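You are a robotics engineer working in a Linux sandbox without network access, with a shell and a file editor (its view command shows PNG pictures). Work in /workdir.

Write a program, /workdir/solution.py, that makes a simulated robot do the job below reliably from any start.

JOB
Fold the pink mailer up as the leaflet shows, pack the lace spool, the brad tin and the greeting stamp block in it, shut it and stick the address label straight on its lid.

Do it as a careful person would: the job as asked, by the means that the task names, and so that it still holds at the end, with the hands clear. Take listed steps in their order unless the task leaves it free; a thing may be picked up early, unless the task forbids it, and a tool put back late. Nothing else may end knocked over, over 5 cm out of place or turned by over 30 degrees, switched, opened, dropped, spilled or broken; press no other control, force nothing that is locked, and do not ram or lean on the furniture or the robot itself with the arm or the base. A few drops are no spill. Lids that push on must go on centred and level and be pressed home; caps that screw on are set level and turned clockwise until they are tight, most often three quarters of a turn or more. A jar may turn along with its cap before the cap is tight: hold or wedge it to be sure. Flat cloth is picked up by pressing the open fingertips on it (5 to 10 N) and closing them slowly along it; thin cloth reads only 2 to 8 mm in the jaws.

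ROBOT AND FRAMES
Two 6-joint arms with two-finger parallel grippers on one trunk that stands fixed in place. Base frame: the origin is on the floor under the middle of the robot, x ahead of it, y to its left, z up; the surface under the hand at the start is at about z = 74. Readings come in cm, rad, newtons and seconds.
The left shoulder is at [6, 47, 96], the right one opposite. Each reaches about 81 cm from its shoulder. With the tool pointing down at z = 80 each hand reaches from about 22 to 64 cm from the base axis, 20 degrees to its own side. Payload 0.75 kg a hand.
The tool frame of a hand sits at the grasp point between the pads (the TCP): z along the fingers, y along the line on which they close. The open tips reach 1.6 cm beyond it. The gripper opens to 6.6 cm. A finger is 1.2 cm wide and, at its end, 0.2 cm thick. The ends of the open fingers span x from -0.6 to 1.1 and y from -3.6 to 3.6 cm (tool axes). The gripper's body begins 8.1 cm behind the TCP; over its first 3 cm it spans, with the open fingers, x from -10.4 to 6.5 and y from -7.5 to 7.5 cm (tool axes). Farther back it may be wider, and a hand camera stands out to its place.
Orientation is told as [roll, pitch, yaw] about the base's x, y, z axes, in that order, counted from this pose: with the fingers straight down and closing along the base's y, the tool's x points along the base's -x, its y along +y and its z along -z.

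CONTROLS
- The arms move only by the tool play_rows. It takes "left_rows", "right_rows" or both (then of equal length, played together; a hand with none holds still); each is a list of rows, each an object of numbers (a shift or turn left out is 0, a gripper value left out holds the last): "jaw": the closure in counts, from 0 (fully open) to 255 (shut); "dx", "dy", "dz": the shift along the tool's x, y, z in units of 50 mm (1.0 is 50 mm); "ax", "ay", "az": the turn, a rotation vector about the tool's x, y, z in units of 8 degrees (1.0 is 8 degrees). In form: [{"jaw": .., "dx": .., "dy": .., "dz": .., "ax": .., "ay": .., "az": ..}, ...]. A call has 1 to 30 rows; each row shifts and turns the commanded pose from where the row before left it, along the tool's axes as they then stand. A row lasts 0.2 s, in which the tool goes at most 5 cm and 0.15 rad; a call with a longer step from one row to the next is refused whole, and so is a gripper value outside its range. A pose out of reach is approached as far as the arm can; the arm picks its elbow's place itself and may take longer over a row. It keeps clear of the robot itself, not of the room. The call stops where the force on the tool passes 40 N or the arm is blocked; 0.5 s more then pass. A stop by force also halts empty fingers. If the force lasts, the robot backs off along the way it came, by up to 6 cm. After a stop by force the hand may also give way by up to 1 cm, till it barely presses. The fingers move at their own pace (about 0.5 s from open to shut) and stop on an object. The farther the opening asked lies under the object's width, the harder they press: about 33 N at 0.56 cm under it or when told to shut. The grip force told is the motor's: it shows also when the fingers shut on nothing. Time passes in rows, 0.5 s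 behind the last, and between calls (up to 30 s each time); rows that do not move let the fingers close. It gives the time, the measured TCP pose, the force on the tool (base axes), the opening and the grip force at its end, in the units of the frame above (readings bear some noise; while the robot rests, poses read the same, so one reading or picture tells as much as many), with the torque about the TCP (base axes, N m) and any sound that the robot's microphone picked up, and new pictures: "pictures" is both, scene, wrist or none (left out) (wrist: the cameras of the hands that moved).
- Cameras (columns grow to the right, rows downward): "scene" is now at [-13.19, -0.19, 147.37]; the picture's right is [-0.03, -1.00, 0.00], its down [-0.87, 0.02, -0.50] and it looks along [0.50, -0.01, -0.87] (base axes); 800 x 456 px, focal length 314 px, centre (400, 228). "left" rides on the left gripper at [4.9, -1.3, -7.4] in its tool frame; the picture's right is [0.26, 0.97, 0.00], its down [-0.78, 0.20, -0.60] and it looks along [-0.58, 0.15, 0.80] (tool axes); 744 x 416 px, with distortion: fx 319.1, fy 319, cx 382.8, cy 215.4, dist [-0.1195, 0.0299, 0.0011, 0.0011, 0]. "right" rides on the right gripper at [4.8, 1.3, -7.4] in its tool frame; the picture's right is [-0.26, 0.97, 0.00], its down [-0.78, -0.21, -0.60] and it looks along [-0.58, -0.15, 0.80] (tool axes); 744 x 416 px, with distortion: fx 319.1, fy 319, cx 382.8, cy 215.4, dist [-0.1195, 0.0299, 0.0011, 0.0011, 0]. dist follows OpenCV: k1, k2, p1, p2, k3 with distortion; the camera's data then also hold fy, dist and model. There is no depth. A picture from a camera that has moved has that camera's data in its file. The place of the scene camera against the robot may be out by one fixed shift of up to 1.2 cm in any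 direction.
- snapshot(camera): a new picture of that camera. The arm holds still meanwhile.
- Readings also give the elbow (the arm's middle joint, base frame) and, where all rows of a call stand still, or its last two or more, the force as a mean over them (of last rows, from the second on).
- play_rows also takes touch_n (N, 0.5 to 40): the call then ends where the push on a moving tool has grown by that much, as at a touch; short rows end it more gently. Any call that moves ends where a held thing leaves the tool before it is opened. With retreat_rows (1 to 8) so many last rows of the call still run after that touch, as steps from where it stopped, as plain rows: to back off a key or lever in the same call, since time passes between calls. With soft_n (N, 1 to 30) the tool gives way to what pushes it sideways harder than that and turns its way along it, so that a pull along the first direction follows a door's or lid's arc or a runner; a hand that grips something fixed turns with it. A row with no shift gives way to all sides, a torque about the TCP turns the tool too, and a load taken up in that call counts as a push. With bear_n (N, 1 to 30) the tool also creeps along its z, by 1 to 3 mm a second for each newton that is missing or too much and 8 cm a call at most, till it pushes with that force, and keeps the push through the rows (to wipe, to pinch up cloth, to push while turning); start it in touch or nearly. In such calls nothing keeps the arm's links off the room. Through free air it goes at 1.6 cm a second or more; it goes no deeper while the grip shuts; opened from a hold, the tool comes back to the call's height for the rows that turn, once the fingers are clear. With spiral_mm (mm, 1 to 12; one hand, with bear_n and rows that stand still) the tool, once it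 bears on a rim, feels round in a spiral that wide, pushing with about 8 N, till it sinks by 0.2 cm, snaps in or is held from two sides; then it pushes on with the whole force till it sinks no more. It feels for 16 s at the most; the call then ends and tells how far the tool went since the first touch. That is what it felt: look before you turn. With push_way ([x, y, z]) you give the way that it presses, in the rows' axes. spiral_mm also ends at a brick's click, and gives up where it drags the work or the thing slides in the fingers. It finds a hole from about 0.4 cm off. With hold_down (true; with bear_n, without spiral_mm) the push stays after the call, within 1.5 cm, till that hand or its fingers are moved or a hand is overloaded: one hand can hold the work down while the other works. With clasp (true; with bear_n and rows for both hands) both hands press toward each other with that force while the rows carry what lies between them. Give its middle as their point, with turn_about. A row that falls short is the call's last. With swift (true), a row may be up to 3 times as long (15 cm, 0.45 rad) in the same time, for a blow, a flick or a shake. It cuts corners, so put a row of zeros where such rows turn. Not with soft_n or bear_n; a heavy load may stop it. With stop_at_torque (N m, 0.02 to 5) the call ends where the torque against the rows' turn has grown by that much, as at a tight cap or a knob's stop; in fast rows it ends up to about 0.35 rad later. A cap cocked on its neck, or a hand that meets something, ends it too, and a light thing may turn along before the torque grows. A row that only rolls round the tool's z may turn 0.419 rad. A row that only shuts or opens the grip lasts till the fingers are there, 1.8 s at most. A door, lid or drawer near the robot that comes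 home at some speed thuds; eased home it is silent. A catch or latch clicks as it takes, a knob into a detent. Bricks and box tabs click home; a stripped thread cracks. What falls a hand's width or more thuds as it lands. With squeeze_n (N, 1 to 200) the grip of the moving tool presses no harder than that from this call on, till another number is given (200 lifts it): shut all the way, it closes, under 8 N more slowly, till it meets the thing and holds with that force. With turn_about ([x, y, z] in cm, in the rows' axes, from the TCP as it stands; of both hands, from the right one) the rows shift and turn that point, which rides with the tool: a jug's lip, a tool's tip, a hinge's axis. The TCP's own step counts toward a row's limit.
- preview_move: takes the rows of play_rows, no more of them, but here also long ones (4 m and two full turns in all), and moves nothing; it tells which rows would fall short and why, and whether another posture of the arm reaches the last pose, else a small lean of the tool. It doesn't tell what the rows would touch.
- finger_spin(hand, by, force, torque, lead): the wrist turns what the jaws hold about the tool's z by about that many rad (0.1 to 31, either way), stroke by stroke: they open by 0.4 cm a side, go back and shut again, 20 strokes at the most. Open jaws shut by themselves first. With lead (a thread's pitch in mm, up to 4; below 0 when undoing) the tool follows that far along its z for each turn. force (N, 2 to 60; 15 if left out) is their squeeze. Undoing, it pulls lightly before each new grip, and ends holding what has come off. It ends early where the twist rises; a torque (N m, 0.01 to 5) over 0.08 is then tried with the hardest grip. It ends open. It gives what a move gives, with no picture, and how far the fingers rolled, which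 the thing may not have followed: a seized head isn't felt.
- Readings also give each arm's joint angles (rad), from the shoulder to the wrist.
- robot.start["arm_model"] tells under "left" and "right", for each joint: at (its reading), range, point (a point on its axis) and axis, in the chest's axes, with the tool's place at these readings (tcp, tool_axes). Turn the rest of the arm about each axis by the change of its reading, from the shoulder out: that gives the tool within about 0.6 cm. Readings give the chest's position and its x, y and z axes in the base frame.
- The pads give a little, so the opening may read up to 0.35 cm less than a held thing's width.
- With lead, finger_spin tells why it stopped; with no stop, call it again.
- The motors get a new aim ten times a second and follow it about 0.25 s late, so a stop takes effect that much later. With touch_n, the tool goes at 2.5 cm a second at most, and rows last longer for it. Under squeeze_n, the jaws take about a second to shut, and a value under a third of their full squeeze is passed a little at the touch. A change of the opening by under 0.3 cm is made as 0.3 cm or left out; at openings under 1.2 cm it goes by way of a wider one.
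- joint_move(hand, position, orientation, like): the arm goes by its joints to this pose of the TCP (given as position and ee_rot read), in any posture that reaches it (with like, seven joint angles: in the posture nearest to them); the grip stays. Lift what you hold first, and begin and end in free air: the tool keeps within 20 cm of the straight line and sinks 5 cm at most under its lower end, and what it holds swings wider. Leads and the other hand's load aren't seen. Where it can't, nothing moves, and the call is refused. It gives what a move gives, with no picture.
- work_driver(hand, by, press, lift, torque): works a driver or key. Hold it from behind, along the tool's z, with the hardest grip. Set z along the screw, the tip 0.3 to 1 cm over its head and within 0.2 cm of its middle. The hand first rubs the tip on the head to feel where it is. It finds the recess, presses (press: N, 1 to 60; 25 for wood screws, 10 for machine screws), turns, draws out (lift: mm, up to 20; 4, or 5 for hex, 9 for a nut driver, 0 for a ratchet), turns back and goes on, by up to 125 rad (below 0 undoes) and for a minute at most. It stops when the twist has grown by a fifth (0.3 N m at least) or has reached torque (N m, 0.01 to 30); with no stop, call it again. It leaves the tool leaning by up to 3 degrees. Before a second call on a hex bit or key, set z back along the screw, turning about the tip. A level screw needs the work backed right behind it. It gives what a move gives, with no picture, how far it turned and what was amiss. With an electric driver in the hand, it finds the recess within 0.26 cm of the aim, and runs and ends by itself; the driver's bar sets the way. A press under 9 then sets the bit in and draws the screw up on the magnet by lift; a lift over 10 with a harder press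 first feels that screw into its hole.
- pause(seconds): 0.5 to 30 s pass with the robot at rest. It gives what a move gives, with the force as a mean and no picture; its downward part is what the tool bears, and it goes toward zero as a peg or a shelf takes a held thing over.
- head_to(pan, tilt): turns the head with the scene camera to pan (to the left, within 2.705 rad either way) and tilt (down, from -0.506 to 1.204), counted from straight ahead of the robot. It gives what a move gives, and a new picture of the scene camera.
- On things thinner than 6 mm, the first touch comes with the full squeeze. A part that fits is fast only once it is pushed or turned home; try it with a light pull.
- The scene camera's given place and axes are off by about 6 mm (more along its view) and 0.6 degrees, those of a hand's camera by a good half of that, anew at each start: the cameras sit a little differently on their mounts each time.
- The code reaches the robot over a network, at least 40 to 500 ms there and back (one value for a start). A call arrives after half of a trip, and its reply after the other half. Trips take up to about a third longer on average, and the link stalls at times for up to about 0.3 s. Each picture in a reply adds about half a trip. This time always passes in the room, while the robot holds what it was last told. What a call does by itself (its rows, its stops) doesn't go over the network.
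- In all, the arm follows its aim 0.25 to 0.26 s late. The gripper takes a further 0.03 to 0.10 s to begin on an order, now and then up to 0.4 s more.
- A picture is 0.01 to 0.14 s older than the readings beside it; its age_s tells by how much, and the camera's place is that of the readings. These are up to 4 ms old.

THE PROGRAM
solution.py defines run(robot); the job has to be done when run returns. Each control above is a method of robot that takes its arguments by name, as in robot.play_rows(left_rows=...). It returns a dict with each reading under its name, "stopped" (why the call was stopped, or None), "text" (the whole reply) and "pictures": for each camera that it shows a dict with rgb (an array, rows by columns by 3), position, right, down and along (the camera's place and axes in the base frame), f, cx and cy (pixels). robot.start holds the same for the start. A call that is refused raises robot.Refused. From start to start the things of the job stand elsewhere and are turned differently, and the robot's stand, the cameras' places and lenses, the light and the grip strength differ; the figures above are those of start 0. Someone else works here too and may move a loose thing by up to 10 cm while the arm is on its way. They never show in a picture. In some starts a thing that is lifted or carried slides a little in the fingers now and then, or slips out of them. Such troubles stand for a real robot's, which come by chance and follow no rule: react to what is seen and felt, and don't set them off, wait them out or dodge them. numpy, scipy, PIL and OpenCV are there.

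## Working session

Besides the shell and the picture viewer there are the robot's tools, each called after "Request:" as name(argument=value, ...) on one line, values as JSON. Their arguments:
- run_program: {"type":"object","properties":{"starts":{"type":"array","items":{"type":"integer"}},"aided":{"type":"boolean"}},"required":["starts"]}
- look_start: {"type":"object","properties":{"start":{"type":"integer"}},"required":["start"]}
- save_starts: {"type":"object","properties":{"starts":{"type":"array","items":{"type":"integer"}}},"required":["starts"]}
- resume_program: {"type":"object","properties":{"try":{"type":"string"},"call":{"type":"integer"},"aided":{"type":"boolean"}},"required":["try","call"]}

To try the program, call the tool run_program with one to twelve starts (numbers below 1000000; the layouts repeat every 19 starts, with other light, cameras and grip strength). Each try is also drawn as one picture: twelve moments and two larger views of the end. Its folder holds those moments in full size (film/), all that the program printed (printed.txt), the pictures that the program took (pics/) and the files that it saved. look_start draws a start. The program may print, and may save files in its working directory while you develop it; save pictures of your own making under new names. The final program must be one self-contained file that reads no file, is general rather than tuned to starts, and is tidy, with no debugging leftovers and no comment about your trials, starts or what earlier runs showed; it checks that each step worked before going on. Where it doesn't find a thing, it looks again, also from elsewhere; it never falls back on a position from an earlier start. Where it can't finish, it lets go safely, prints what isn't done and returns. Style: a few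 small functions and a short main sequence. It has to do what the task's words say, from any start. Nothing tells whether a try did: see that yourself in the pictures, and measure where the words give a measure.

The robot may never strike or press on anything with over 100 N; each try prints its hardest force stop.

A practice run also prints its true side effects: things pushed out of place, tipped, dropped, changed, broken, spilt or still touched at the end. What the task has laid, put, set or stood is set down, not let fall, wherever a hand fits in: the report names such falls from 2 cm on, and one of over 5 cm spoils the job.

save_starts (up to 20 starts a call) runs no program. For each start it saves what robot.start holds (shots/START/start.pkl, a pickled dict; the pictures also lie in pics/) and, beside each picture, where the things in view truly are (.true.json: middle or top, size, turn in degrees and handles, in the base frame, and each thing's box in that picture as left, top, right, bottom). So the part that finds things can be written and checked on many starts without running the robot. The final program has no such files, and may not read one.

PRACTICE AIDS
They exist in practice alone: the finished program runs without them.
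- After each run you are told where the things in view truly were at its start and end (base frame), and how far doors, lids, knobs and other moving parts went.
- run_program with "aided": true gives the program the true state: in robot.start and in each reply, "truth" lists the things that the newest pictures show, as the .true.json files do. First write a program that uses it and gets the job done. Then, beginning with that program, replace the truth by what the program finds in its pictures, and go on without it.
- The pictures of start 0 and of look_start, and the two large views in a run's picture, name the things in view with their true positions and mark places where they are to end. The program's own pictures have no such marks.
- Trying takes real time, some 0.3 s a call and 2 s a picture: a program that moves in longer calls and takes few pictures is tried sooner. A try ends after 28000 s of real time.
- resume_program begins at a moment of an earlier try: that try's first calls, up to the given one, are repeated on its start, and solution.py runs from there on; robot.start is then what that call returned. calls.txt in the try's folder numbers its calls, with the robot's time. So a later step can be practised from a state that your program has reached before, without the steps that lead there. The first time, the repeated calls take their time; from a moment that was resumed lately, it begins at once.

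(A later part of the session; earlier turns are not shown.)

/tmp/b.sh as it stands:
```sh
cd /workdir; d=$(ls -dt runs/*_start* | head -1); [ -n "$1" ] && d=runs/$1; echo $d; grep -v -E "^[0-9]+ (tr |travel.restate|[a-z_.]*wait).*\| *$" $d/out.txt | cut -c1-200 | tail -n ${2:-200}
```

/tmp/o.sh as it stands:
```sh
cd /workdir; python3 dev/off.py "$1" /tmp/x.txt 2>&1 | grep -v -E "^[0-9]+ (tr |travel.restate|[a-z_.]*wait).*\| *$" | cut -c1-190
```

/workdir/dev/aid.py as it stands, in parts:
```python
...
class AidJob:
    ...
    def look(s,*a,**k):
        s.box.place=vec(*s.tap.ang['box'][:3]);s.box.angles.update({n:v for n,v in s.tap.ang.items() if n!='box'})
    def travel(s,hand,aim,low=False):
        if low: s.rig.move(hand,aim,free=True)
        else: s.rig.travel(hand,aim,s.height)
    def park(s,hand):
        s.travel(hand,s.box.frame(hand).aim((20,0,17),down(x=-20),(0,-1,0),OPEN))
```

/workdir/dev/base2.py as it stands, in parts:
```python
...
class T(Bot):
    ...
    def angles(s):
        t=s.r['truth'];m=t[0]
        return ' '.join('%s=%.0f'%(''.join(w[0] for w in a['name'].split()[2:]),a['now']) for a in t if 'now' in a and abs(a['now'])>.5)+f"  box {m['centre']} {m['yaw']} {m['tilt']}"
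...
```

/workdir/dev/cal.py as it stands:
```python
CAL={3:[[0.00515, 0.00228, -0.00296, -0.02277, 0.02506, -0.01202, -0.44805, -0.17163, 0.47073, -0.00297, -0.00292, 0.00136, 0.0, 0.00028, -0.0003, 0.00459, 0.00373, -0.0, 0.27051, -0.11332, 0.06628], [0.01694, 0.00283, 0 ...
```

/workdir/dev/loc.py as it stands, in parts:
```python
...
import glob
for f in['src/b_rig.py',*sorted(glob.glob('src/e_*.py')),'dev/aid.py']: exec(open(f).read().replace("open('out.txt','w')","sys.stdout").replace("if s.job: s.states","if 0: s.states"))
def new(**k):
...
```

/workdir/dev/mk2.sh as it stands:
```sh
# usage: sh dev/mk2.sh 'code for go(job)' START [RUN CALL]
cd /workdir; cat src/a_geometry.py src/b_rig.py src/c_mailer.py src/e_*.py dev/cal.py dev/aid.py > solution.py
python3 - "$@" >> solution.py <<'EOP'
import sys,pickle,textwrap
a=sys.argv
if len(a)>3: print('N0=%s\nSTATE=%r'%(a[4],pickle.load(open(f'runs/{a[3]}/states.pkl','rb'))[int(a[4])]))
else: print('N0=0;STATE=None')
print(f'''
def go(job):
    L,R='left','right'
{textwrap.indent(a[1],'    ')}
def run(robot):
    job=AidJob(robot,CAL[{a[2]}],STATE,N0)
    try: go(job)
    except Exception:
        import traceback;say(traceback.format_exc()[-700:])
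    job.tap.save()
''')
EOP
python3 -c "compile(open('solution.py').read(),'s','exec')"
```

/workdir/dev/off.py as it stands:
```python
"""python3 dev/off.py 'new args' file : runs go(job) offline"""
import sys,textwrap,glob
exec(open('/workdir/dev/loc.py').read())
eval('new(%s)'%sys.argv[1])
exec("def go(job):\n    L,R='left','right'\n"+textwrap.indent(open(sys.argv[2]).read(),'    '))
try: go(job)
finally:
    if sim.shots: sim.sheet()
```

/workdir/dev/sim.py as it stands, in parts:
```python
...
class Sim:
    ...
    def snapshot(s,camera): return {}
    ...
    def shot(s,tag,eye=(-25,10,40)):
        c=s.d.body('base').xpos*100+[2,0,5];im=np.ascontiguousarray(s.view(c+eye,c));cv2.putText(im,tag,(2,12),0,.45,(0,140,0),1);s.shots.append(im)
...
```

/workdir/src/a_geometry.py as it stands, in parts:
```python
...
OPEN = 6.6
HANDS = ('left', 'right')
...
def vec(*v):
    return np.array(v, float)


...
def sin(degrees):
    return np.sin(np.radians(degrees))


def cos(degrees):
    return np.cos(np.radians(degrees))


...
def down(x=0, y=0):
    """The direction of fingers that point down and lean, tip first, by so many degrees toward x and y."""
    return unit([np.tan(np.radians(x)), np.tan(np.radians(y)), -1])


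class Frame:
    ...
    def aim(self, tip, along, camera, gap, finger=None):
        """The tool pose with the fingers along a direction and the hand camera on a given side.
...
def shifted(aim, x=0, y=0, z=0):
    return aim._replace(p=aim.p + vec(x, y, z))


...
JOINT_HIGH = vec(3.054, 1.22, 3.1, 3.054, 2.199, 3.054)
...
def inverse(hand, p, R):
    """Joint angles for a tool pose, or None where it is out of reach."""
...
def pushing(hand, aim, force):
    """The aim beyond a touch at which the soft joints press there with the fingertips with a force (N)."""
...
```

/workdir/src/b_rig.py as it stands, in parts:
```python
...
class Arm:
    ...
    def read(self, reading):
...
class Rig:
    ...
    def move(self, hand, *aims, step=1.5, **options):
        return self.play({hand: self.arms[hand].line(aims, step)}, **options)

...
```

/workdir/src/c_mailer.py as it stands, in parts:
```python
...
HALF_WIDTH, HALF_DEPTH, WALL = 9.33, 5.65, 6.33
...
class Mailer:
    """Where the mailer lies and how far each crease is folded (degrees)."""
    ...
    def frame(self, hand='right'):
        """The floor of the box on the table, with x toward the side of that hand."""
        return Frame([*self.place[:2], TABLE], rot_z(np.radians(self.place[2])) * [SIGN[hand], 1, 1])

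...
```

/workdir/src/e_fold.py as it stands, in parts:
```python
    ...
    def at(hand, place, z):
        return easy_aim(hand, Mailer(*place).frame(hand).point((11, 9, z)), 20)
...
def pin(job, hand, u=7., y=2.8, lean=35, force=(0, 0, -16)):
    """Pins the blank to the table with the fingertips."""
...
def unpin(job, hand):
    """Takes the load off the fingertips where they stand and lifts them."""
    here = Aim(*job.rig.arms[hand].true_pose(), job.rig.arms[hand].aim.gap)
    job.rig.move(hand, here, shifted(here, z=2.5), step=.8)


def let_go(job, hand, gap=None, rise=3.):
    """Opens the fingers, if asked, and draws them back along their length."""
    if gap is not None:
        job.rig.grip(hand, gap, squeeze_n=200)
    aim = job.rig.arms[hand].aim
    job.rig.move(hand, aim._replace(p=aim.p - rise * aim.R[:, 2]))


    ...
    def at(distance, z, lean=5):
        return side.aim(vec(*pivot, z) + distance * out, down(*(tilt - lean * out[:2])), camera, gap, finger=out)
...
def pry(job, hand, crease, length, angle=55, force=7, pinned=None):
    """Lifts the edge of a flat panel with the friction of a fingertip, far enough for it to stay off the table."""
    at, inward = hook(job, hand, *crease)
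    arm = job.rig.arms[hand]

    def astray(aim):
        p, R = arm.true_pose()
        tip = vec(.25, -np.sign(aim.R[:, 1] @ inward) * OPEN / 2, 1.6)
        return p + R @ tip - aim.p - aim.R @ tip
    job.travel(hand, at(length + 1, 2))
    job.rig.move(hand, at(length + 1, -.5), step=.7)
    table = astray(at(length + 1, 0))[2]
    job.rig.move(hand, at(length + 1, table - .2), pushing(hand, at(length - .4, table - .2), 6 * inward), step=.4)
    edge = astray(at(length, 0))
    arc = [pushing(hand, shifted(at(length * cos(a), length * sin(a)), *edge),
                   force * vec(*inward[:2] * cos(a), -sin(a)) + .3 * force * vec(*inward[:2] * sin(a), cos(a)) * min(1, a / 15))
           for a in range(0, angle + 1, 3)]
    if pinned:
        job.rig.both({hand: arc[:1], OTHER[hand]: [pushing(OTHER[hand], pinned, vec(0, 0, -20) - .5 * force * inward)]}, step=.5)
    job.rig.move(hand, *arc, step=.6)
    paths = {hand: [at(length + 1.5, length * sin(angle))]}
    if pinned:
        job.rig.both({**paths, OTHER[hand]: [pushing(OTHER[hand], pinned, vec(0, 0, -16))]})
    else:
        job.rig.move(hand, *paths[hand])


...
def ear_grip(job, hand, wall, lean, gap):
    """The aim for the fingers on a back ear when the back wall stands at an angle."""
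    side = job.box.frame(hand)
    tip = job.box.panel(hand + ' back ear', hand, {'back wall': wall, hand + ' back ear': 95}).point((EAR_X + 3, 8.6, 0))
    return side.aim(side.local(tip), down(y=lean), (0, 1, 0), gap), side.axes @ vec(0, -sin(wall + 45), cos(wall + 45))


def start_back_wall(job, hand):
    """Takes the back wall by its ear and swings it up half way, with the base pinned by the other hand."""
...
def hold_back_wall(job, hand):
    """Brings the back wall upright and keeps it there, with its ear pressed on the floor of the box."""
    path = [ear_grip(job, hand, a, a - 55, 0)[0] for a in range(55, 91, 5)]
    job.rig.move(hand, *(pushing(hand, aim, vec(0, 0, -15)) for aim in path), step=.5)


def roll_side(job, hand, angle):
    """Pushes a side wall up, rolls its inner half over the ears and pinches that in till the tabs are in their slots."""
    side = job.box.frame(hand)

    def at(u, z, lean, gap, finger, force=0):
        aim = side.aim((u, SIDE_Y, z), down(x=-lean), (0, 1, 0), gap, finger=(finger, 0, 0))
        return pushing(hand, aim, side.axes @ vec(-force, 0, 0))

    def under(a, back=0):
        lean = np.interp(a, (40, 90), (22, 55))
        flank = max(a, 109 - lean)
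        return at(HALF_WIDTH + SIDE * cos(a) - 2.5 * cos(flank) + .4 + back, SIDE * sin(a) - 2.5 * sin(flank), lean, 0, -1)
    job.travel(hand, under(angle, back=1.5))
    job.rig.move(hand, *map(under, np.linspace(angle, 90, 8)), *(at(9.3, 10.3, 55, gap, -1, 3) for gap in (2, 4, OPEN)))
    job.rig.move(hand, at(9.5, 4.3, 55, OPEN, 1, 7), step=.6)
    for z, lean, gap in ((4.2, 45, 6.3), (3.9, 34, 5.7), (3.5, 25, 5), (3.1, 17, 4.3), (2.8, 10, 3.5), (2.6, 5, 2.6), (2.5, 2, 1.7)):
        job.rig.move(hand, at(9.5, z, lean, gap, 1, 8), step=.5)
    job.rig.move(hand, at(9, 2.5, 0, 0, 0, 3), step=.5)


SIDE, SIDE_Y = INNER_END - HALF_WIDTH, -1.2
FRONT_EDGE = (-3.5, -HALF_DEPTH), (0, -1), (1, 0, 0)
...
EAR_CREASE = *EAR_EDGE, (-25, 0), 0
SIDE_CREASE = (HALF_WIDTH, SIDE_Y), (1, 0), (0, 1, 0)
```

Request:
resume_program(try="026_start0", call=16, aided=true)

```text
start 0: the program ran to its end; ended at 248 s after 64 calls; force stops 0; side effects: swap box back is still touched; picture: runs/041_start0/film.png
truly, at the start (base frame, cm): pink mailer middle [31.5, -7.0, 74.1], turned -54.0 degrees; lace spool middle [28.0, 34.5, 75.3], turned 88.0 degrees; pink mailer inside top [31.9, -6.8, 74.3], turned -54.0 degrees; brad tin middle [27.6, 25.1, 75.3], turned -92.0 degrees; greeting stamp block middle [32.8, 29.6, 75.3], turned -92.0 degrees; address label middle [39.6, 29.4, 82.0], turned -92.0 degrees; pink mailer back wall middle [38.6, -1.8, 74.1], turned to -0.0 degrees (shut 90.0, open 0.0); pink mailer left back ear middle [31.7, 7.4, 74.1], turned to 0.0 degrees (shut 90.0, open 0.0); pink mailer lid middle [45.6, 3.3, 74.1], turned to -0.0 degrees (shut 90.0, open 0.0); pink mailer left outer wall middle [24.1, 3.0, 74.1], turned to -0.0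 degrees (shut 90.0, open 0.0); pink mailer right back ear middle [45.3, -11.1, 74.1], turned to 0.0 degrees (shut 90.0, open 0.0); pink mailer front wall middle [24.5, -12.2, 74.1], turned to 0.0 degrees (shut 90.0, open 0.0); pink mailer left lid wing middle [39.4, 11.8, 74.1], turned to 0.0 degrees (shut 90.0, open 0.0); pink mailer right outer wall middle [39.0, -17.1, 74.1], turned to -0.0 degrees (shut 90.0, open 0.0); pink mailer left wall top middle [22.1, 5.8, 74.1], turned to 0.0 degrees (shut 90.0, open 0.0); pink mailer right lid wing middle [51.9, -5.1, 74.1], turned to 0.0 degrees (shut 90.0, open 0.0)
truly, at the end (base frame, cm): pink mailer middle [37.1, -5.2, 74.2], turned -87.0 degrees; lace spool middle [28.0, 34.5, 75.3], turned 88.0 degrees; pink mailer inside top [37.5, -5.2, 74.3], turned -87.0 degrees; brad tin middle [27.6, 25.1, 75.3], turned -92.0 degrees; greeting stamp block middle [32.8, 29.6, 75.3], turned -92.0 degrees; address label middle [39.6, 29.4, 82.0], turned -92.0 degrees; pink mailer back wall middle [45.9, -4.7, 74.1], turned to -0.0 degrees (shut 90.0, open 0.0); pink mailer right back ear middle [46.2, -13.7, 76.7], turned to 90.2 degrees (shut 90.0, open 0.0); pink mailer left back ear middle [45.3, 4.2, 76.7], turned to 90.5 degrees (shut 90.0, open 0.0); pink mailer lid middle [54.5, -4.3, 74.2], turned to 0.2 degrees (shut 90.0, open 0.0); pink mailer left outer wall middle [36.4, 7.3, 74.2], turned to 0.1 degrees (shut 90.0, open 0.0); pink mailer right lid wing middle [55.1, -14.8, 74.2], turned to 0.1 degrees (shut 90.0, open 0.0); pink mailer left wall top middle [36.2, 10.8, 74.2], turned to -0.1 degrees (shut 90.0, open 0.0); pink mailer left lid wing middle [54.0, 6.2, 74.2], turned to 0.1 degrees (shut 90.0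, open 0.0); pink mailer right outer wall middle [37.7, -17.7, 74.2], turned to 0.2 degrees (shut 90.0, open 0.0); pink mailer left front ear middle [32.9, 3.9, 77.5], turned to 82.6 degrees (shut 90.0, open 0.0)
truly, parts that move: pink mailer back wall turns from 90 (shut) to 0 (open) degrees: -0 at the start, -0 to -0 on the way, -0 at the end; pink mailer left back ear turns from 90 (shut) to 0 (open) degrees: 0 at the start, 0 to 155.9 on the way, 90.5 at the end; pink mailer lid turns from 90 (shut) to 0 (open) degrees: -0 at the start, -0 to 0.2 on the way, 0.2 at the end; pink mailer left outer wall turns from 90 (shut) to 0 (open) degrees: -0 at the start, -0 to 0.1 on the way, 0.1 at the end; pink mailer right back ear turns from 90 (shut) to 0 (open) degrees: 0 at the start, 0 to 156 on the way, 90.2 at the end; pink mailer front wall turns from 90 (shut) to 0 (open) degrees: 0 at the start, 0 to 157.3 on the way, 80.7 at the end; pink mailer left lid wing turns from 90 (shut) to 0 (open) degrees: 0 at the start, 0 to 0.1 on the way, 0.1 at the end; pink mailer right outer wall turns from 90 (shut) to 0 (open) degrees: -0 at the start, -0 to 0.3 on the way, 0.2 at the end
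```

```bash
sh /tmp/b.sh
```

```text
runs/041_start0
17 tr r [19.9 -0.2 17] e[-0.1 -0.2 0] F[-2 5 -1] w6.6 |  box[37.1 -5.2 -87 0] 
19 go.pin l [5 2.1 0.6] e[-1.2 1 2.6] F[-1 0 20] w0.0 |  
21 go.pry r [-3.4 -10 0.4] e[0.1 -0.3 0.6] F[10 -5 20] w6.6 |  
22 go.pry r [-3.5 -8.6 0.4] e[-0.7 -2 -0.1] F[8 -11 7] w6.6 |  
23 pry.both l [5.1 2.1 0.6] e[-0.5 3.9 3.6] F[-3 11 26] w0.0 r [-3.4 -8.5 0.4] e[-1.8 -4.4 -0.6] F[-5 -12 -2] w6.6 |  
24 go.pry r [-3.4 -6.6 5.1] e[-2.3 -3.8 0.4] F[4 -14 5] w6.6 | fw=47 
25 pry.both l [5.1 2.1 0.6] e[-1.2 1 2.6] F[1 -2 9] w0.0 r [-3.6 -10.3 5.1] e[-0.1 -0.1 0.1] F[-6 4 -2] w6.6 | fw=20 
27 go.unpin l [5.1 2.1 3.1] e[0.1 0 0] F[-5 3 -4] w0.0 |  
29 go.pin l [1.9 2.2 0.6] e[-1 2.2 3.2] F[-3 5 20] w0.0 |  
31 go.fold_flat r [3.4 0.6 4.1] e[-0.9 -0.9 0.1] F[6 -9 9] w6.6 | fw=138 lfe=-5 rfe=-5 
32 go.fold_flat r [3.4 1.1 3.5] e[-0.8 -0.7 0.6] F[4 -8 17] w6.6 | fw=152 lfe=-45 rfe=-45 
33 fold_flat.wait | fw=157 lfe=-66 rfe=-66 
34 go.fold_flat r [3.5 -4.8 8.8] e[0 0.1 0.2] F[-3 3 -3] w6.6 | fw=94 lfe=-37 rfe=-37 
36 go.unpin l [2.1 2.2 3] e[0.1 0 -0.1] F[-5 4 -3] w0.0 |  
38 go.pin l [1.2 -3.6 0.5] e[-1.5 1.2 3.1] F[-4 3 20] w0.0 | fw=85 
40 go.sweep_front_ear r [5.9 -3 3.8] e[0.2 0.1 -0.1] F[4 -3 1] w0.0 | rfe=148 
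42 go.sweep_front_ear r [10.6 -2.7 8.2] e[0.1 0.1 0.2] F[0 -1 -4] w0.0 | fw=81 rfe=85 
44 go.unpin l [1.2 -3.3 3.2] e[0.1 0.2 0.2] F[-5 4 -4] w0.0 |  
46 go.pin l [1.7 8.3 0.5] e[-1.1 1.2 3.1] F[-3 2 17] w0.0 |  
48 go.pry r [12 7.7 0.3] e[0 -0.2 0.5] F[5 -6 14] w6.6 |  
49 go.pry r [10.9 8 0.3] e[2 0.8 -0.1] F[13 -9 6] w6.6 |  
50 go.pry r [8.7 7.9 4.7] e[1.3 1.1 0.4] F[8 -4 8] w6.6 | rbe=56 
51 go.pry r [12.5 8 4.7] e[0 0 0.1] F[-4 6 -3] w6.6 | rbe=26 
53 go.fold_flat r [6.4 7.7 2.9] e[0.3 0.2 0.1] F[4 -4 2] w0.0 | rbe=136 
54 go.fold_flat r [5.6 7.7 1.9] e[0.1 0.1 0.1] F[3 -4 2] w0.0 | rbe=155 
56 go.fold_flat r [11.5 8.1 7.4] e[0 0.1 0.1] F[-1 5 -4] w0.0 | rbe=90 
58 go.unpin l [2 8.3 2.8] e[0.2 -0.1 -0.2] F[-5 5 -4] w0.0 |  
61 go.pin r [1.1 -3.7 0.6] e[-1.1 1.3 2.2] F[0 0 24] w0.0 |  
63 go.sweep_front_ear l [5.9 -3 4] e[0.2 0.4 0] F[5 -2 0] w0.0 | lfe=144 
65 go.sweep_front_ear l [10.5 -2.7 8.2] e[0 0.1 0.2] F[-1 0 -4] w0.0 | lfe=83 
67 go.unpin r [1 -3.6 3.2] e[-0.1 0.2 0.1] F[-2 3 -3] w0.0 |  
69 go.pin r [1.8 8.2 0.5] e[-0.7 1.3 2.4] F[0 1 23] w0.0 |  
71 go.pry l [12.1 7.8 0.3] e[0.1 -0.2 0.5] F[11 -9 15] w6.6 |  
72 go.pry l [11 8.1 0.3] e[1.9 1.2 -0.3] F[19 -10 7] w6.6 |  
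73 go.pry l [8.8 8 4.7] e[1 1.3 0.5] F[11 -6 7] w6.6 | lbe=57 
74 go.pry l [12.6 8.2 4.5] e[0.1 0.2 -0.1] F[-7 5 -2] w6.6 | lbe=25 
76 go.fold_flat l [6.4 7.7 3] e[0.2 0.3 0.1] F[5 -5 1] w0.0 | lbe=137 
77 go.fold_flat l [5.6 7.7 2] e[0.1 0.2 0.2] F[5 -4 2] w0.0 | lbe=155 
79 go.fold_flat l [11.5 7.9 7.2] e[0 -0.1 0] F[-5 5 -3] w0.0 | lbe=90 
```

```bash
cd /workdir
sed -i 's/point((EAR_X + 3, 8.6, 0))/point((EAR_X + 3.5, 9.3, 0))/' src/e_fold.py
cat > /tmp/x.txt <<'E'
h=R;o=L
t=pin(job,o,u=.5,y=1.5,lean=25,force=(0,0,-20));job.look()
start_back_wall(job,h);job.look();sim.shot('start',eye=(-25,-20,30))
unpin(job,o);job.park(o)
hold_back_wall(job,h);job.look();sim.shot('hold',eye=(-25,-20,30))
pry(job,o,SIDE_CREASE,SIDE);job.look();sim.shot('pry',eye=(-35,10,30))
roll_side(job,o,job.box.angles[o+' outer wall']);job.look();sim.shot('roll',eye=(-35,10,30))
E
sh /tmp/o.sh "err=.1,place=(37,-5,-88),angles={'front wall':83,'right front ear':84,'left front ear':84,'left back ear':90,'right back ear':90}" | tail -n 42
```

```text
1 tr l [33.2 -3 26.4] e[0.1 0.1 0] F[0 0 0] w6.6 | fw=83 lfe=84 lbe=90 rfe=84 rbe=90 box[37 -5 -88 0] 
4 go.pin l [0.5 1.4 0.5] e[-1.8 0.9 3.5] F[0 0 21] w-0.3 |  
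9 start_back_wall.grip r [8.9 9.1 3.4] e[0.1 -0.2 -0.2] F[3 -3 10] w0.2 | rbe=94 
10 go.start_back_wall r [9.2 5 4.9] e[1.3 1.6 0.2] F[0 5 0] w0.2 | bw=51 rbe=90  left cam~right rail 1.3
11 start_back_wall.grip r [9.2 4.8 4.8] e[1.3 1.4 0.2] F[6 5 0] w0.2 | bw=54  left cam~right rail 1.3
12 go.start_back_wall r [9.2 4.8 4.8] e[0.5 1.3 1.3] F[0 3 15] w0.2 |   left cam~right rail 1.3
13 go.unpin l [0.5 1.4 3.1] e[0 0 0.1] F[0 0 0] w-0.3 |   left cam~right rail 0.2
14 tr l [20.1 0.1 16.7] e[0.1 0.1 -0.2] F[0 0 0] w6.6 | bw=56  left cam~right rail 0.0
15 go.hold_back_wall r [9.2 2.3 3.4] e[-0.3 0.9 1.2] F[-1 3 11] w0.2 | bw=91 box[36.8 -5.1 -88.6 0] 
18 go.pry l [20.2 -1.1 0.3] e[0 0 0.5] F[3 -2 28] w6.6 |  
19 go.pry l [19.1 -1 0.3] e[1.4 0.7 -0.1] F[10 -3 6] w6.6 |  
20 go.pry l [15.3 -1.6 9.4] e[0.8 0.4 0.1] F[5 0 3] w6.6 | low=36 lwt=9 liw=8 box[36.7 -5.3 -87.6 0] 
21 go.pry l [13.4 -1.6 10.8] e[0.5 0.4 0.1] F[5 -1 4] w6.6 | low=42 lwt=14 liw=12 
22 go.pry l [20.7 -0.9 11.1] e[0.1 0.3 0.1] F[0 0 0] w6.6 | low=15 lwt=1 liw=0 
Traceback (most recent call last):
  File "/workdir/dev/off.py", line 6, in <module>
    try: go(job)
         ~~^^^^^
  File "<string>", line 9, in go
  File "<string>", line 151, in roll_side
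  File "<string>", line 62, in travel
  File "<string>", line 143, in travel
  File "<string>", line 97, in play
Failed: a place is out of reach
```

View /workdir/v/a.png

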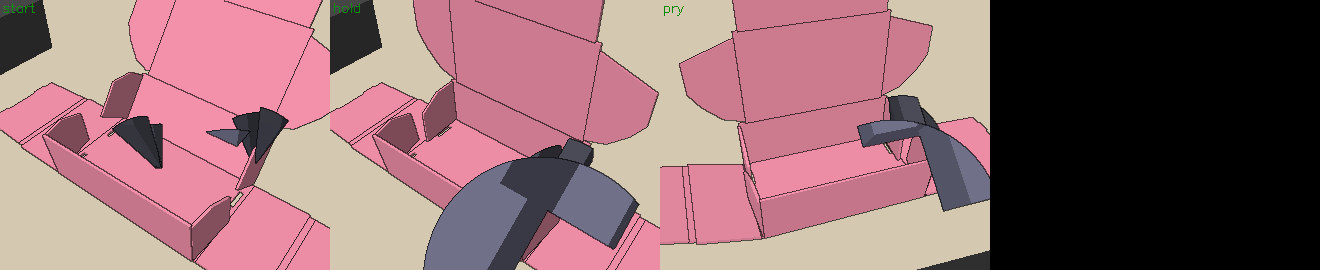

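```bash
cd /workdir; cat > /tmp/t.py <<'E'
for f in('a_geometry','c_mailer'): exec(open(f'/workdir/src/{f}.py').read())
np.set_printoptions(precision=0,suppress=True)
JOINT_LOW=JOINT_LOW-9;JOINT_HIGH=JOINT_HIGH+9
b=Mailer(37,-5,-90)
for h in HANDS:
  for cam in (1,-1):
    print(h,cam)
    for u,z,lean in((21,1,5),(21,1,22),(17,7,22),(13,10,40),(9.3,10.3,55),(7.6,7,55),(7,5,25),(9,2.5,0)):
        a=b.frame(h).aim((u,-1.2,z),down(x=-lean),(0,cam,0),0);q=inverse(h,a.p,a.R)
        print('  ',u,z,lean,None if q is None else np.degrees(q))
E
python3 /tmp/t.py
```

```text
left 1
   21 1 5 [  45.   32.  105.    6.   40. -140.]
   21 1 22 [  38.   29.  115.   40.   28. -176.]
   17 7 22 [  42.   24.  108.   28.   36. -159.]
   13 10 40 [ 40.  23. 111.  62.  34. 171.]
   9.3 10.3 55 [ 40.  28. 112.  93.  39. 142.]
   7.6 7 55 [ 42.  34. 109.  99.  38. 136.]
   7 5 25 [  51.   36.   91.   27.   36. -149.]
   9 2.5 0 [  56.   46.   72.   -0.   61. -124.]
left -1
   21 1 5 [ 44.  32. 104.   6.  40.  40.]
   21 1 22 [ 37.  30. 114.  39.  28.   4.]
   17 7 22 [ 42.  24. 107.  28.  37.  21.]
   13 10 40 [ 40.  23. 110.  61.  34.  -9.]
   9.3 10.3 55 [ 40.  29. 111.  92.  39. -38.]
   7.6 7 55 [ 42.  35. 108.  98.  38. -43.]
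   7 5 25 [50. 37. 90. 27. 37. 31.]
   9 2.5 0 [55. 47. 71. -0. 62. 55.]
right 1
   21 1 5 [  33.   24.  120.    8.   33. -153.]
   21 1 22 [ 24.  24. 127.  46.  28. 162.]
   17 7 22 [  30.   16.  122.   34.   36. -177.]
   13 10 40 [ 27.  15. 124.  64.  39. 156.]
   9.3 10.3 55 [ 27.  22. 125.  89.  47. 132.]
   7.6 7 55 [ 30.  28. 123.  96.  46. 126.]
   7 5 25 [  41.   26.  110.   37.   32. -168.]
   9 2.5 0 [  48.   34.   97.    0.   49. -132.]
right -1
   21 1 5 [ 32.  25. 119.   8.  34.  26.]
   21 1 22 [ 23.  24. 126.  46.  29. -17.]
   17 7 22 [ 29.  16. 121.  34.  36.   3.]
   13 10 40 [ 27.  16. 123.  64.  40. -24.]
   9.3 10.3 55 [ 27.  22. 124.  89.  47. -47.]
   7.6 7 55 [ 29.  29. 122.  95.  46. -53.]
   7 5 25 [ 41.  27. 109.  37.  33.  12.]
   9 2.5 0 [48. 34. 96.  0. 50. 48.]
```

```bash
cd /workdir; python3 - <<'E'
s=open('src/e_fold.py').read()
s=s.replace("aim = side.aim((u, SIDE_Y, z), down(x=-lean), (0, 1, 0), gap, finger=(finger, 0, 0))","along = down(x=-lean) + [0, .4, 0]\n        aim = side.aim((u, SIDE_Y, z), along, (0, -1, 0), gap, finger=(finger, 0, 0))")
s=s.replace("SIDE_CREASE = (HALF_WIDTH, SIDE_Y), (1, 0), (0, 1, 0)","SIDE_CREASE = (HALF_WIDTH, SIDE_Y), (1, 0), (0, -1, 0)").replace("INNER_END - HALF_WIDTH, -1.2","INNER_END - HALF_WIDTH, -.7")
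s=s.replace("job.rig.move(hand, here, shifted(here, z=2.5), step=.8)","job.rig.move(hand, here, shifted(here, z=1), shifted(here, *vec(0, 0, 1) - 5 * here.R[:, 2]), step=1)")
s=s.replace("        job.rig.move(hand, at(9.5, z, lean, gap, 1, 8), step=.5)\n","        job.rig.move(hand, at(9.5, z, lean, gap, 1, 8), step=.5)\n        job.shot(f'{lean}')\n").replace("step=.6)\n    for z, lean","step=.6);job.shot('v')\n    for z, lean")
open('src/e_fold.py','w').write(s)
s=open('dev/aid.py').read()
s=s.replace("    def travel(s,hand,aim,low=False):","    def shot(s,tag,eye=(-35,10,12)):\n        if 'sim' in globals(): sim.shot(tag,eye)\n    def travel(s,hand,aim,low=False):")
open('dev/aid.py','w').write(s)
E
cat > /tmp/x.txt <<'E'
h=R;o=L
t=pin(job,o,u=2,y=1.5,lean=25,force=(0,0,-20));job.look()
start_back_wall(job,h);job.look()
unpin(job,o);job.park(o)
hold_back_wall(job,h);job.look()
pry(job,o,SIDE_CREASE,SIDE,66);job.look()
roll_side(job,o,job.box.angles[o+' outer wall']);job.look();job.shot('end')
E
sh /tmp/o.sh "err=.1,place=(37,-5,-88),angles={'front wall':83,'right front ear':84,'left front ear':84,'left back ear':90,'right back ear':90}" | tail -n 42
```

```text
1 tr l [33.2 -3 26.4] e[0.1 0.1 0] F[0 0 0] w6.6 | fw=83 lfe=84 lbe=90 rfe=84 rbe=90 box[37 -5 -88 0] 
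4 go.pin l [2 1.4 0.5] e[-1.7 1 3.3] F[0 0 21] w-0.3 |  
9 start_back_wall.grip r [8.9 9.1 3.4] e[0.1 -0.2 -0.2] F[3 -3 9] w0.2 | rbe=94 
10 go.start_back_wall r [9.3 5.1 4.9] e[1.4 1.7 0.2] F[3 5 1] w0.2 | bw=48 rbe=90 box[36.8 -5 -89.2 0] 
11 start_back_wall.grip r [9.3 4.9 4.9] e[1.4 1.5 0.2] F[0 6 -2] w0.2 | bw=50 
12 go.start_back_wall r [9.3 4.9 4.9] e[0.6 1.4 1.3] F[0 4 19] w0.2 |  
13 go.unpin l [4.2 1.3 6] e[0.2 -0.1 -0.1] F[0 0 0] w-0.3 |  
14 tr l [20.1 0.1 16.7] e[0.1 0.1 -0.3] F[0 0 0] w6.6 |  box[36.6 -5.1 -88.4 0] 
15 go.hold_back_wall r [9.2 2.3 3.4] e[-0.3 0.8 1.1] F[1 1 12] w0.2 | bw=91 box[36.8 -5.1 -90.1 0] 
17 go.pry l [20.1 -0.5 0.3] e[-0.1 0.2 0.5] F[3 -2 26] w6.6 |  
18 go.pry l [19.1 -0.7 0.4] e[1.4 0.5 0] F[10 -2 5] w6.6 |  
19 go.pry l [15.2 -0.8 9.6] e[0.8 0.9 0.2] F[4 0 2] w6.6 | low=36 lwt=9 liw=8 
20 go.pry l [11.2 -1.2 12.3] e[0.5 0.4 0.4] F[3 1 3] w6.6 | low=59 box[36.6 -5.3 -89.1 0] 
21 go.pry l [20.7 -0.6 12.3] e[0.1 0.1 0] F[0 0 0] w6.6 | low=24 lwt=0 liw=0 
22 tr l [22.9 -0.7 3] e[-0.1 0 0.1] F[0 0 0] w-0.3 |   left wrist near straight
23 go.roll_side l [10.9 -0.7 7.9] e[0.2 0.3 0.1] F[1 0 1] w6.6 | lfe=90 low=90 lwt=5 liw=3  left wrist near straight
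24 go.roll_side l [7.4 -0.8 7.3] e[0.9 0.9 -0.2] F[7 -1 2] w6.6 | lfe=92 lwt=43 liw=9 row=2 box[36.5 -5.4 -88.3 1.7] 
25 go.roll_side l [7 -0.7 6.9] e[1 1.1 -0.2] F[11 -2 3] w6.3 | lwt=57 
26 go.roll_side l [5.4 -1.6 6.7] e[-0.3 0.3 0.5] F[0 0 0] w5.7 | bw=72 l=-21 lfe=84 low=56 lwt=42 liw=46 rbe=46 row=-18 rlw=-19 box[44.2 -4.9 -140.9 6.8]  left wrist near straight
27 go.roll_side l [5.6 -1.7 5.5] e[-0.1 0.1 0.3] F[0 0 0] w5.0 | bw=69 rbe=52 box[43.6 -5 -136.3 6.6]  left wrist near straight
28 go.roll_side l [6.2 -1.9 4.3] e[0.3 0 0] F[0 0 0] w4.3 | rwt=2 riw=2 
29 go.roll_side l [6.4 -2.1 3.6] e[0.2 -0.2 -0.2] F[0 0 0] w3.5 |  box[43.4 -4.9 -135.4 6.5] 
30 go.roll_side l [6.3 -1.8 3.6] e[-0.3 0 0.3] F[0 0 0] w2.6 |  
31 go.roll_side l [7.1 -1.8 3.3] e[0 0 0.3] F[0 0 0] w1.7 |  
32 go.roll_side l [8.5 -1 2.6] e[0.1 0.1 -0.1] F[0 0 0] w-0.3 |  
```

View /workdir/v/a.png

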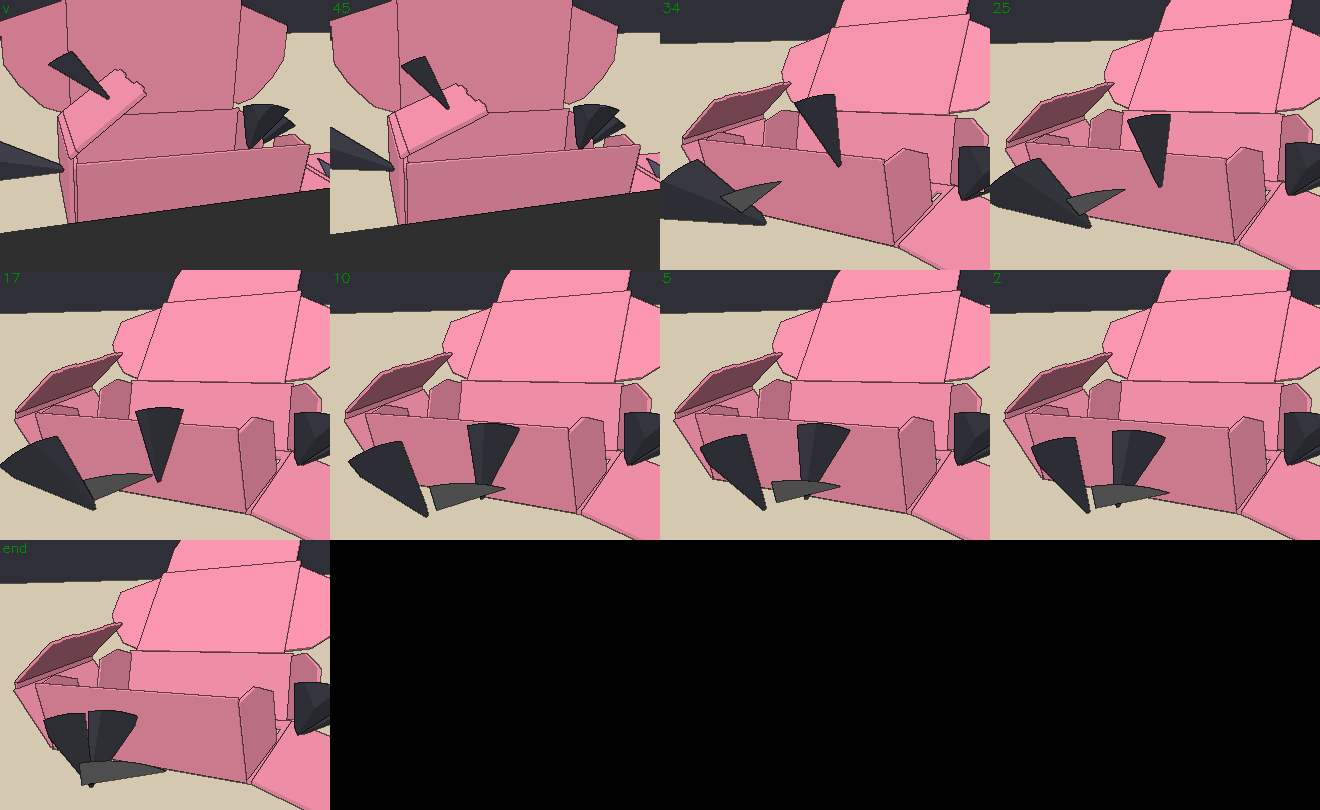

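```bash
cd /workdir; python3 - <<'E'
s=open('src/e_fold.py').read()
a=s.index('def roll_side');b=s.index('SIDE, SIDE_Y =')
s=s[:a]+'''def roll_side(job, hand):
    """Pushes a side wall up, rolls its inner half over the ears and pinches that in till the tabs are in their slots."""
    side = job.box.frame(hand)

    def at(u, z, gap=OPEN, lean=6, force=(0, 0, 0)):
        aim = side.aim((u, SIDE_Y, z), down(x=-lean), (0, 1, 0), gap, finger=(-1, 0, 0))
        return pushing(hand, aim, side.axes @ force)

    def rising(a, back=0):
        return at(HALF_WIDTH + SIDE * cos(a) + .6 + back, SIDE * sin(a) - 2, force=vec(-sin(a), 0, cos(a)) * 2)

    def rolling(a):
        u, z = 9 - 4.7 * sin(a), 6.5 + 4.7 * cos(a)
        return at(u, z, np.clip(9.5 - u + (110 - a) / 20, 9.5 - u, OPEN), force=vec(-cos(min(a, 90)), 0, -sin(a)) * 4)
    job.travel(hand, rising(18, back=1.5))
    job.rig.move(hand, *map(rising, range(18, 91, 8)), step=1);job.shot('up')
    job.rig.move(hand, *map(rolling, range(0, 91, 10)), step=.8);job.shot('90')
    job.rig.move(hand, *map(rolling, range(95, 121, 5)), step=.5);job.shot('120')
    for u, z in ((5.4, 3.8), (6, 3.3), (6.6, 3), (7.2, 2.8), (7.8, 2.7)):
        job.rig.move(hand, at(u, z, 9.5 - u, lean=9 - u), step=.3);job.shot(str(u))
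    job.rig.move(hand, at(9, 2.6, 0, lean=0), step=.3)


'''+s[b:]
s=s.replace("SIDE_CREASE = (HALF_WIDTH, SIDE_Y), (1, 0), (0, -1, 0)","SIDE_CREASE = (HALF_WIDTH, SIDE_Y), (1, 0), (0, 1, 0)").replace("INNER_END - HALF_WIDTH, -.7","INNER_END - HALF_WIDTH, -2")
open('src/e_fold.py','w').write(s)
E
cat > /tmp/x.txt <<'E'
h=R;o=L
t=pin(job,o,u=2,y=1.5,lean=25,force=(0,0,-20));job.look()
start_back_wall(job,h);job.look()
unpin(job,o);job.park(o)
hold_back_wall(job,h);job.look()
pry(job,o,SIDE_CREASE,SIDE,66);job.look()
roll_side(job,o);job.look();job.shot('end')
E
sh /tmp/o.sh "err=.1,place=(37,-5,-88),angles={'front wall':83,'right front ear':84,'left front ear':84,'left back ear':90,'right back ear':90}" | tail -n 18
```

```text
13 go.unpin l [4.2 1.3 6] e[0.2 -0.1 -0.1] F[0 0 0] w-0.3 |  
14 tr l [20.1 0.1 16.7] e[0.1 0.1 -0.3] F[0 0 0] w6.6 |  box[36.6 -5.1 -88.4 0] 
15 go.hold_back_wall r [9.2 2.3 3.4] e[-0.3 0.8 1.1] F[1 1 12] w0.2 | bw=91 box[36.8 -5.1 -90.1 0] 
18 go.pry l [20.2 -2 0.3] e[0.1 0 0.5] F[3 -2 29] w6.6 |  
19 go.pry l [19.3 -1.8 0.3] e[1.6 0.7 -0.1] F[12 -4 8] w6.7 |  
20 go.pry l [15.5 -2.4 9.4] e[0.8 0.3 0.1] F[5 0 3] w6.6 | low=34 lwt=10 liw=9 box[36.6 -5.3 -88.8 0] 
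21 go.pry l [11.3 -2.4 11.9] e[0.4 0.3 0.1] F[3 0 3] w6.6 | low=46 lwt=24 liw=12 
22 go.pry l [20.8 -1.7 12.3] e[0.1 0.3 0.1] F[0 0 0] w6.6 | low=18 lwt=7 liw=1 
23 tr l [27.1 -2.1 1.7] e[0.1 -0.2 -0.1] F[0 0 0] w6.6 |   left finger-1~feeder 0.3
24 go.roll_side l [13.2 -1.9 10.8] e[0.4 0.3 -0.1] F[1 0 1] w6.6 | lfe=88 low=79 lwt=16 liw=6  left finger-1~feeder 0.1
25 go.roll_side l [7.3 -1.8 6.3] e[-0.3 0.3 0.7] F[2 -1 3] w6.2 | lfe=91 low=91 lwt=77 liw=14 
26 go.roll_side l [7.1 -1.8 4.2] e[-0.3 0.3 0.7] F[0 0 4] w4.6 | lwt=89 liw=31 
27 go.roll_side l [7.3 -1.8 4.1] e[-0.1 0.2 0.5] F[1 -1 2] w4.1 | lbe=92 liw=37 
28 go.roll_side l [7.7 -1.8 3.8] e[-0.1 0.2 0.6] F[-1 1 4] w3.5 | lbe=90 liw=48 
29 go.roll_side l [7.9 -1.9 3.4] e[-0.1 0.1 0.4] F[-2 1 4] w2.9 | lwt=87 liw=61 
30 go.roll_side l [8.2 -1.9 3.3] e[-0.1 0.1 0.5] F[2 -1 4] w2.4 | lwt=84 liw=72 
31 go.roll_side l [8.5 -1.8 3.1] e[-0.1 0.1 0.5] F[-1 0 4] w1.7 | lwt=82 liw=85 
32 go.roll_side l [8.9 -1.8 3.1] e[-0.1 0.2 0.5] F[4 -3 9] w0.8 | lwt=70 liw=110 
```

View /workdir/v/a.png

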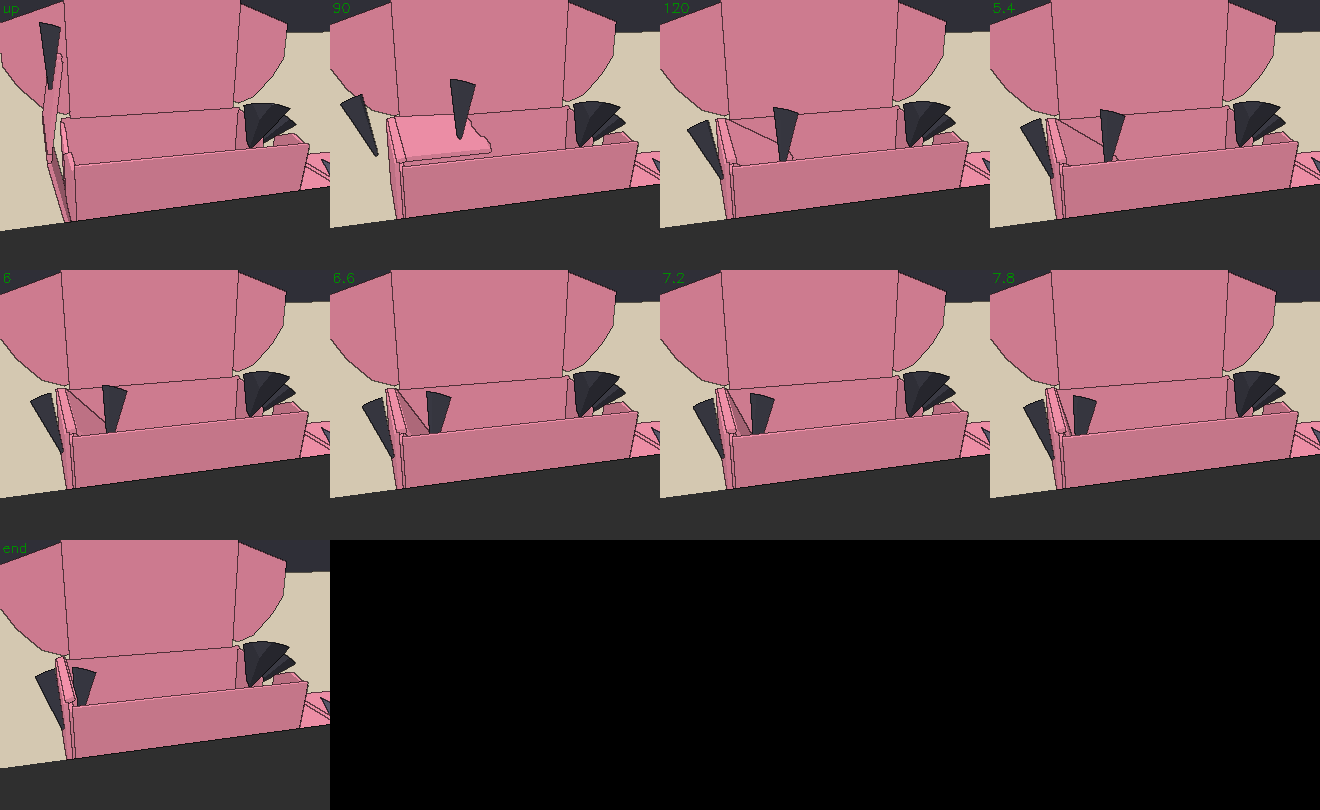

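```bash
cd /workdir; python3 - <<'E'
s=open('src/e_fold.py').read()
s=s.replace("SIDE * sin(a) - 2, force=vec(-sin(a), 0, cos(a)) * 2)","SIDE * sin(a) - 2, np.interp(a, (30, 80), (0, OPEN)),\n                  force=vec(-sin(a), 0, cos(a)) * 2)")
open('src/e_fold.py','w').write(s)
E
cat > /tmp/x.txt <<'E'
h=R;o=L
job.park(L);unpin(job,R);job.park(R)
t=pin(job,o,u=2,y=1.5,lean=25,force=(0,0,-20));job.look()
start_back_wall(job,h);job.look()
unpin(job,o);job.park(o)
hold_back_wall(job,h);job.look()
job.tap.snapshot(camera='scene')
pry(job,o,SIDE_CREASE,SIDE,66);job.look()
roll_side(job,o);job.look();job.shot('end')
job.tap.snapshot(camera='scene')
let_go(job,h,2,8);job.look()
pry(job,h,SIDE_CREASE,SIDE,66);job.look()
roll_side(job,h);job.look();job.shot('end')
job.tap.snapshot(camera='scene')
let_go(job,h,3,8);job.park(h);let_go(job,o,3,8);job.park(o)
E
sh dev/mk2.sh "$(cat /tmp/x.txt)" 0 041_start0 79
```

```text
(no output)
```

Request:
resume_program(try="041_start0", call=79, aided=true)

```text
start 0: the program ran to its end; ended at 408 s after 60 calls; force stops 0; side effects: none; picture: runs/042_start0/film.png
truly, at the start (base frame, cm): pink mailer middle [31.5, -7.0, 74.1], turned -54.0 degrees; lace spool middle [28.0, 34.5, 75.3], turned 88.0 degrees; pink mailer inside top [31.9, -6.8, 74.3], turned -54.0 degrees; brad tin middle [27.6, 25.1, 75.3], turned -92.0 degrees; greeting stamp block middle [32.8, 29.6, 75.3], turned -92.0 degrees; address label middle [39.6, 29.4, 82.0], turned -92.0 degrees; pink mailer back wall middle [38.6, -1.8, 74.1], turned to -0.0 degrees (shut 90.0, open 0.0); pink mailer left back ear middle [31.7, 7.4, 74.1], turned to 0.0 degrees (shut 90.0, open 0.0); pink mailer lid middle [45.6, 3.3, 74.1],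 turned to -0.0 degrees (shut 90.0, open 0.0); pink mailer left outer wall middle [24.1, 3.0, 74.1], turned to -0.0 degrees (shut 90.0, open 0.0); pink mailer right back ear middle [45.3, -11.1, 74.1], turned to 0.0 degrees (shut 90.0, open 0.0); pink mailer front wall middle [24.5, -12.2, 74.1], turned to 0.0 degrees (shut 90.0, open 0.0); pink mailer left lid wing middle [39.4, 11.8, 74.1], turned to 0.0 degrees (shut 90.0, open 0.0); pink mailer right outer wall middle [39.0, -17.1, 74.1], turned to -0.0 degrees (shut 90.0, open 0.0); pink mailer left wall top middle [22.1, 5.8, 74.1], turned to 0.0 degrees (shut 90.0, open 0.0); pink mailer right lid wing middle [51.9, -5.1, 74.1], turned to 0.0 degrees (shut 90.0, open 0.0)
truly, at the end (base frame, cm): pink mailer middle [34.6, -6.1, 77.1], turned -84.0 degrees; lace spool middle [28.0, 34.5, 75.3], turned 88.0 degrees; pink mailer inside top [35.0, -6.0, 77.0], turned -84.0 degrees; brad tin middle [27.6, 25.1, 75.3], turned -92.0 degrees; greeting stamp block middle [32.8, 29.6, 75.3], turned -92.0 degrees; address label middle [39.6, 29.4, 82.0], turned -92.0 degrees; pink mailer right wall top middle [38.5, -19.1, 81.5], turned to 43.3 degrees (shut 90.0, open 0.0); pink mailer right inner wall middle [39.1, -16.2, 83.0], turned to 60.1 degrees (shut 90.0, open 0.0); pink mailer left inner wall middle [32.9, 13.2, 77.4], turned to -0.2 degrees (shut 90.0, open 0.0); pink mailer right front ear middle [34.1, -15.4, 81.8], turned to 84.9 degrees (shut 90.0, open 0.0); pink mailer left front ear middle [32.3, 3.0, 81.8], turned to 82.7 degrees (shut 90.0, open 0.0); pink mailer right outer wall middle [36.9, -17.3, 79.1], turned to 50.5 degrees (shut 90.0, open 0.0); pink mailer left wall top middle [33.1, 9.8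, 77.2], turned to 4.2 degrees (shut 90.0, open 0.0); pink mailer left outer wall middle [33.4, 6.4, 77.1], turned to 0.3 degrees (shut 90.0, open 0.0); pink mailer left back ear middle [41.5, 3.6, 76.7], turned to 90.2 degrees (shut 90.0, open 0.0); pink mailer right back ear middle [43.3, -14.3, 76.7], turned to 89.6 degrees (shut 90.0, open 0.0)
truly, parts that move: pink mailer back wall turns from 90 (shut) to 0 (open) degrees: -0 at the start, -0 to 72.9 on the way, 31.2 at the end; pink mailer left back ear turns from 90 (shut) to 0 (open) degrees: 0 at the start, 0 to 155.9 on the way, 90.2 at the end; pink mailer lid turns from 90 (shut) to 0 (open) degrees: -0 at the start, -0 to 0.2 on the way, 0 at the end; pink mailer left outer wall turns from 90 (shut) to 0 (open) degrees: -0 at the start, -0 to 0.3 on the way, 0.3 at the end; pink mailer right back ear turns from 90 (shut) to 0 (open) degrees: 0 at the start, 0 to 156 on the way, 89.6 at the end; pink mailer front wall turns from 90 (shut) to 0 (open) degrees: 0 at the start, 0 to 157.3 on the way, 81.7 at the end; pink mailer left lid wing turns from 90 (shut) to 0 (open) degrees: 0 at the start, 0 to 0.1 on the way, 0.1 at the end; pink mailer right outer wall turns from 90 (shut) to 0 (open) degrees: -0 at the start, -0 to 91.4 on the way, 50.5 at the end
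```

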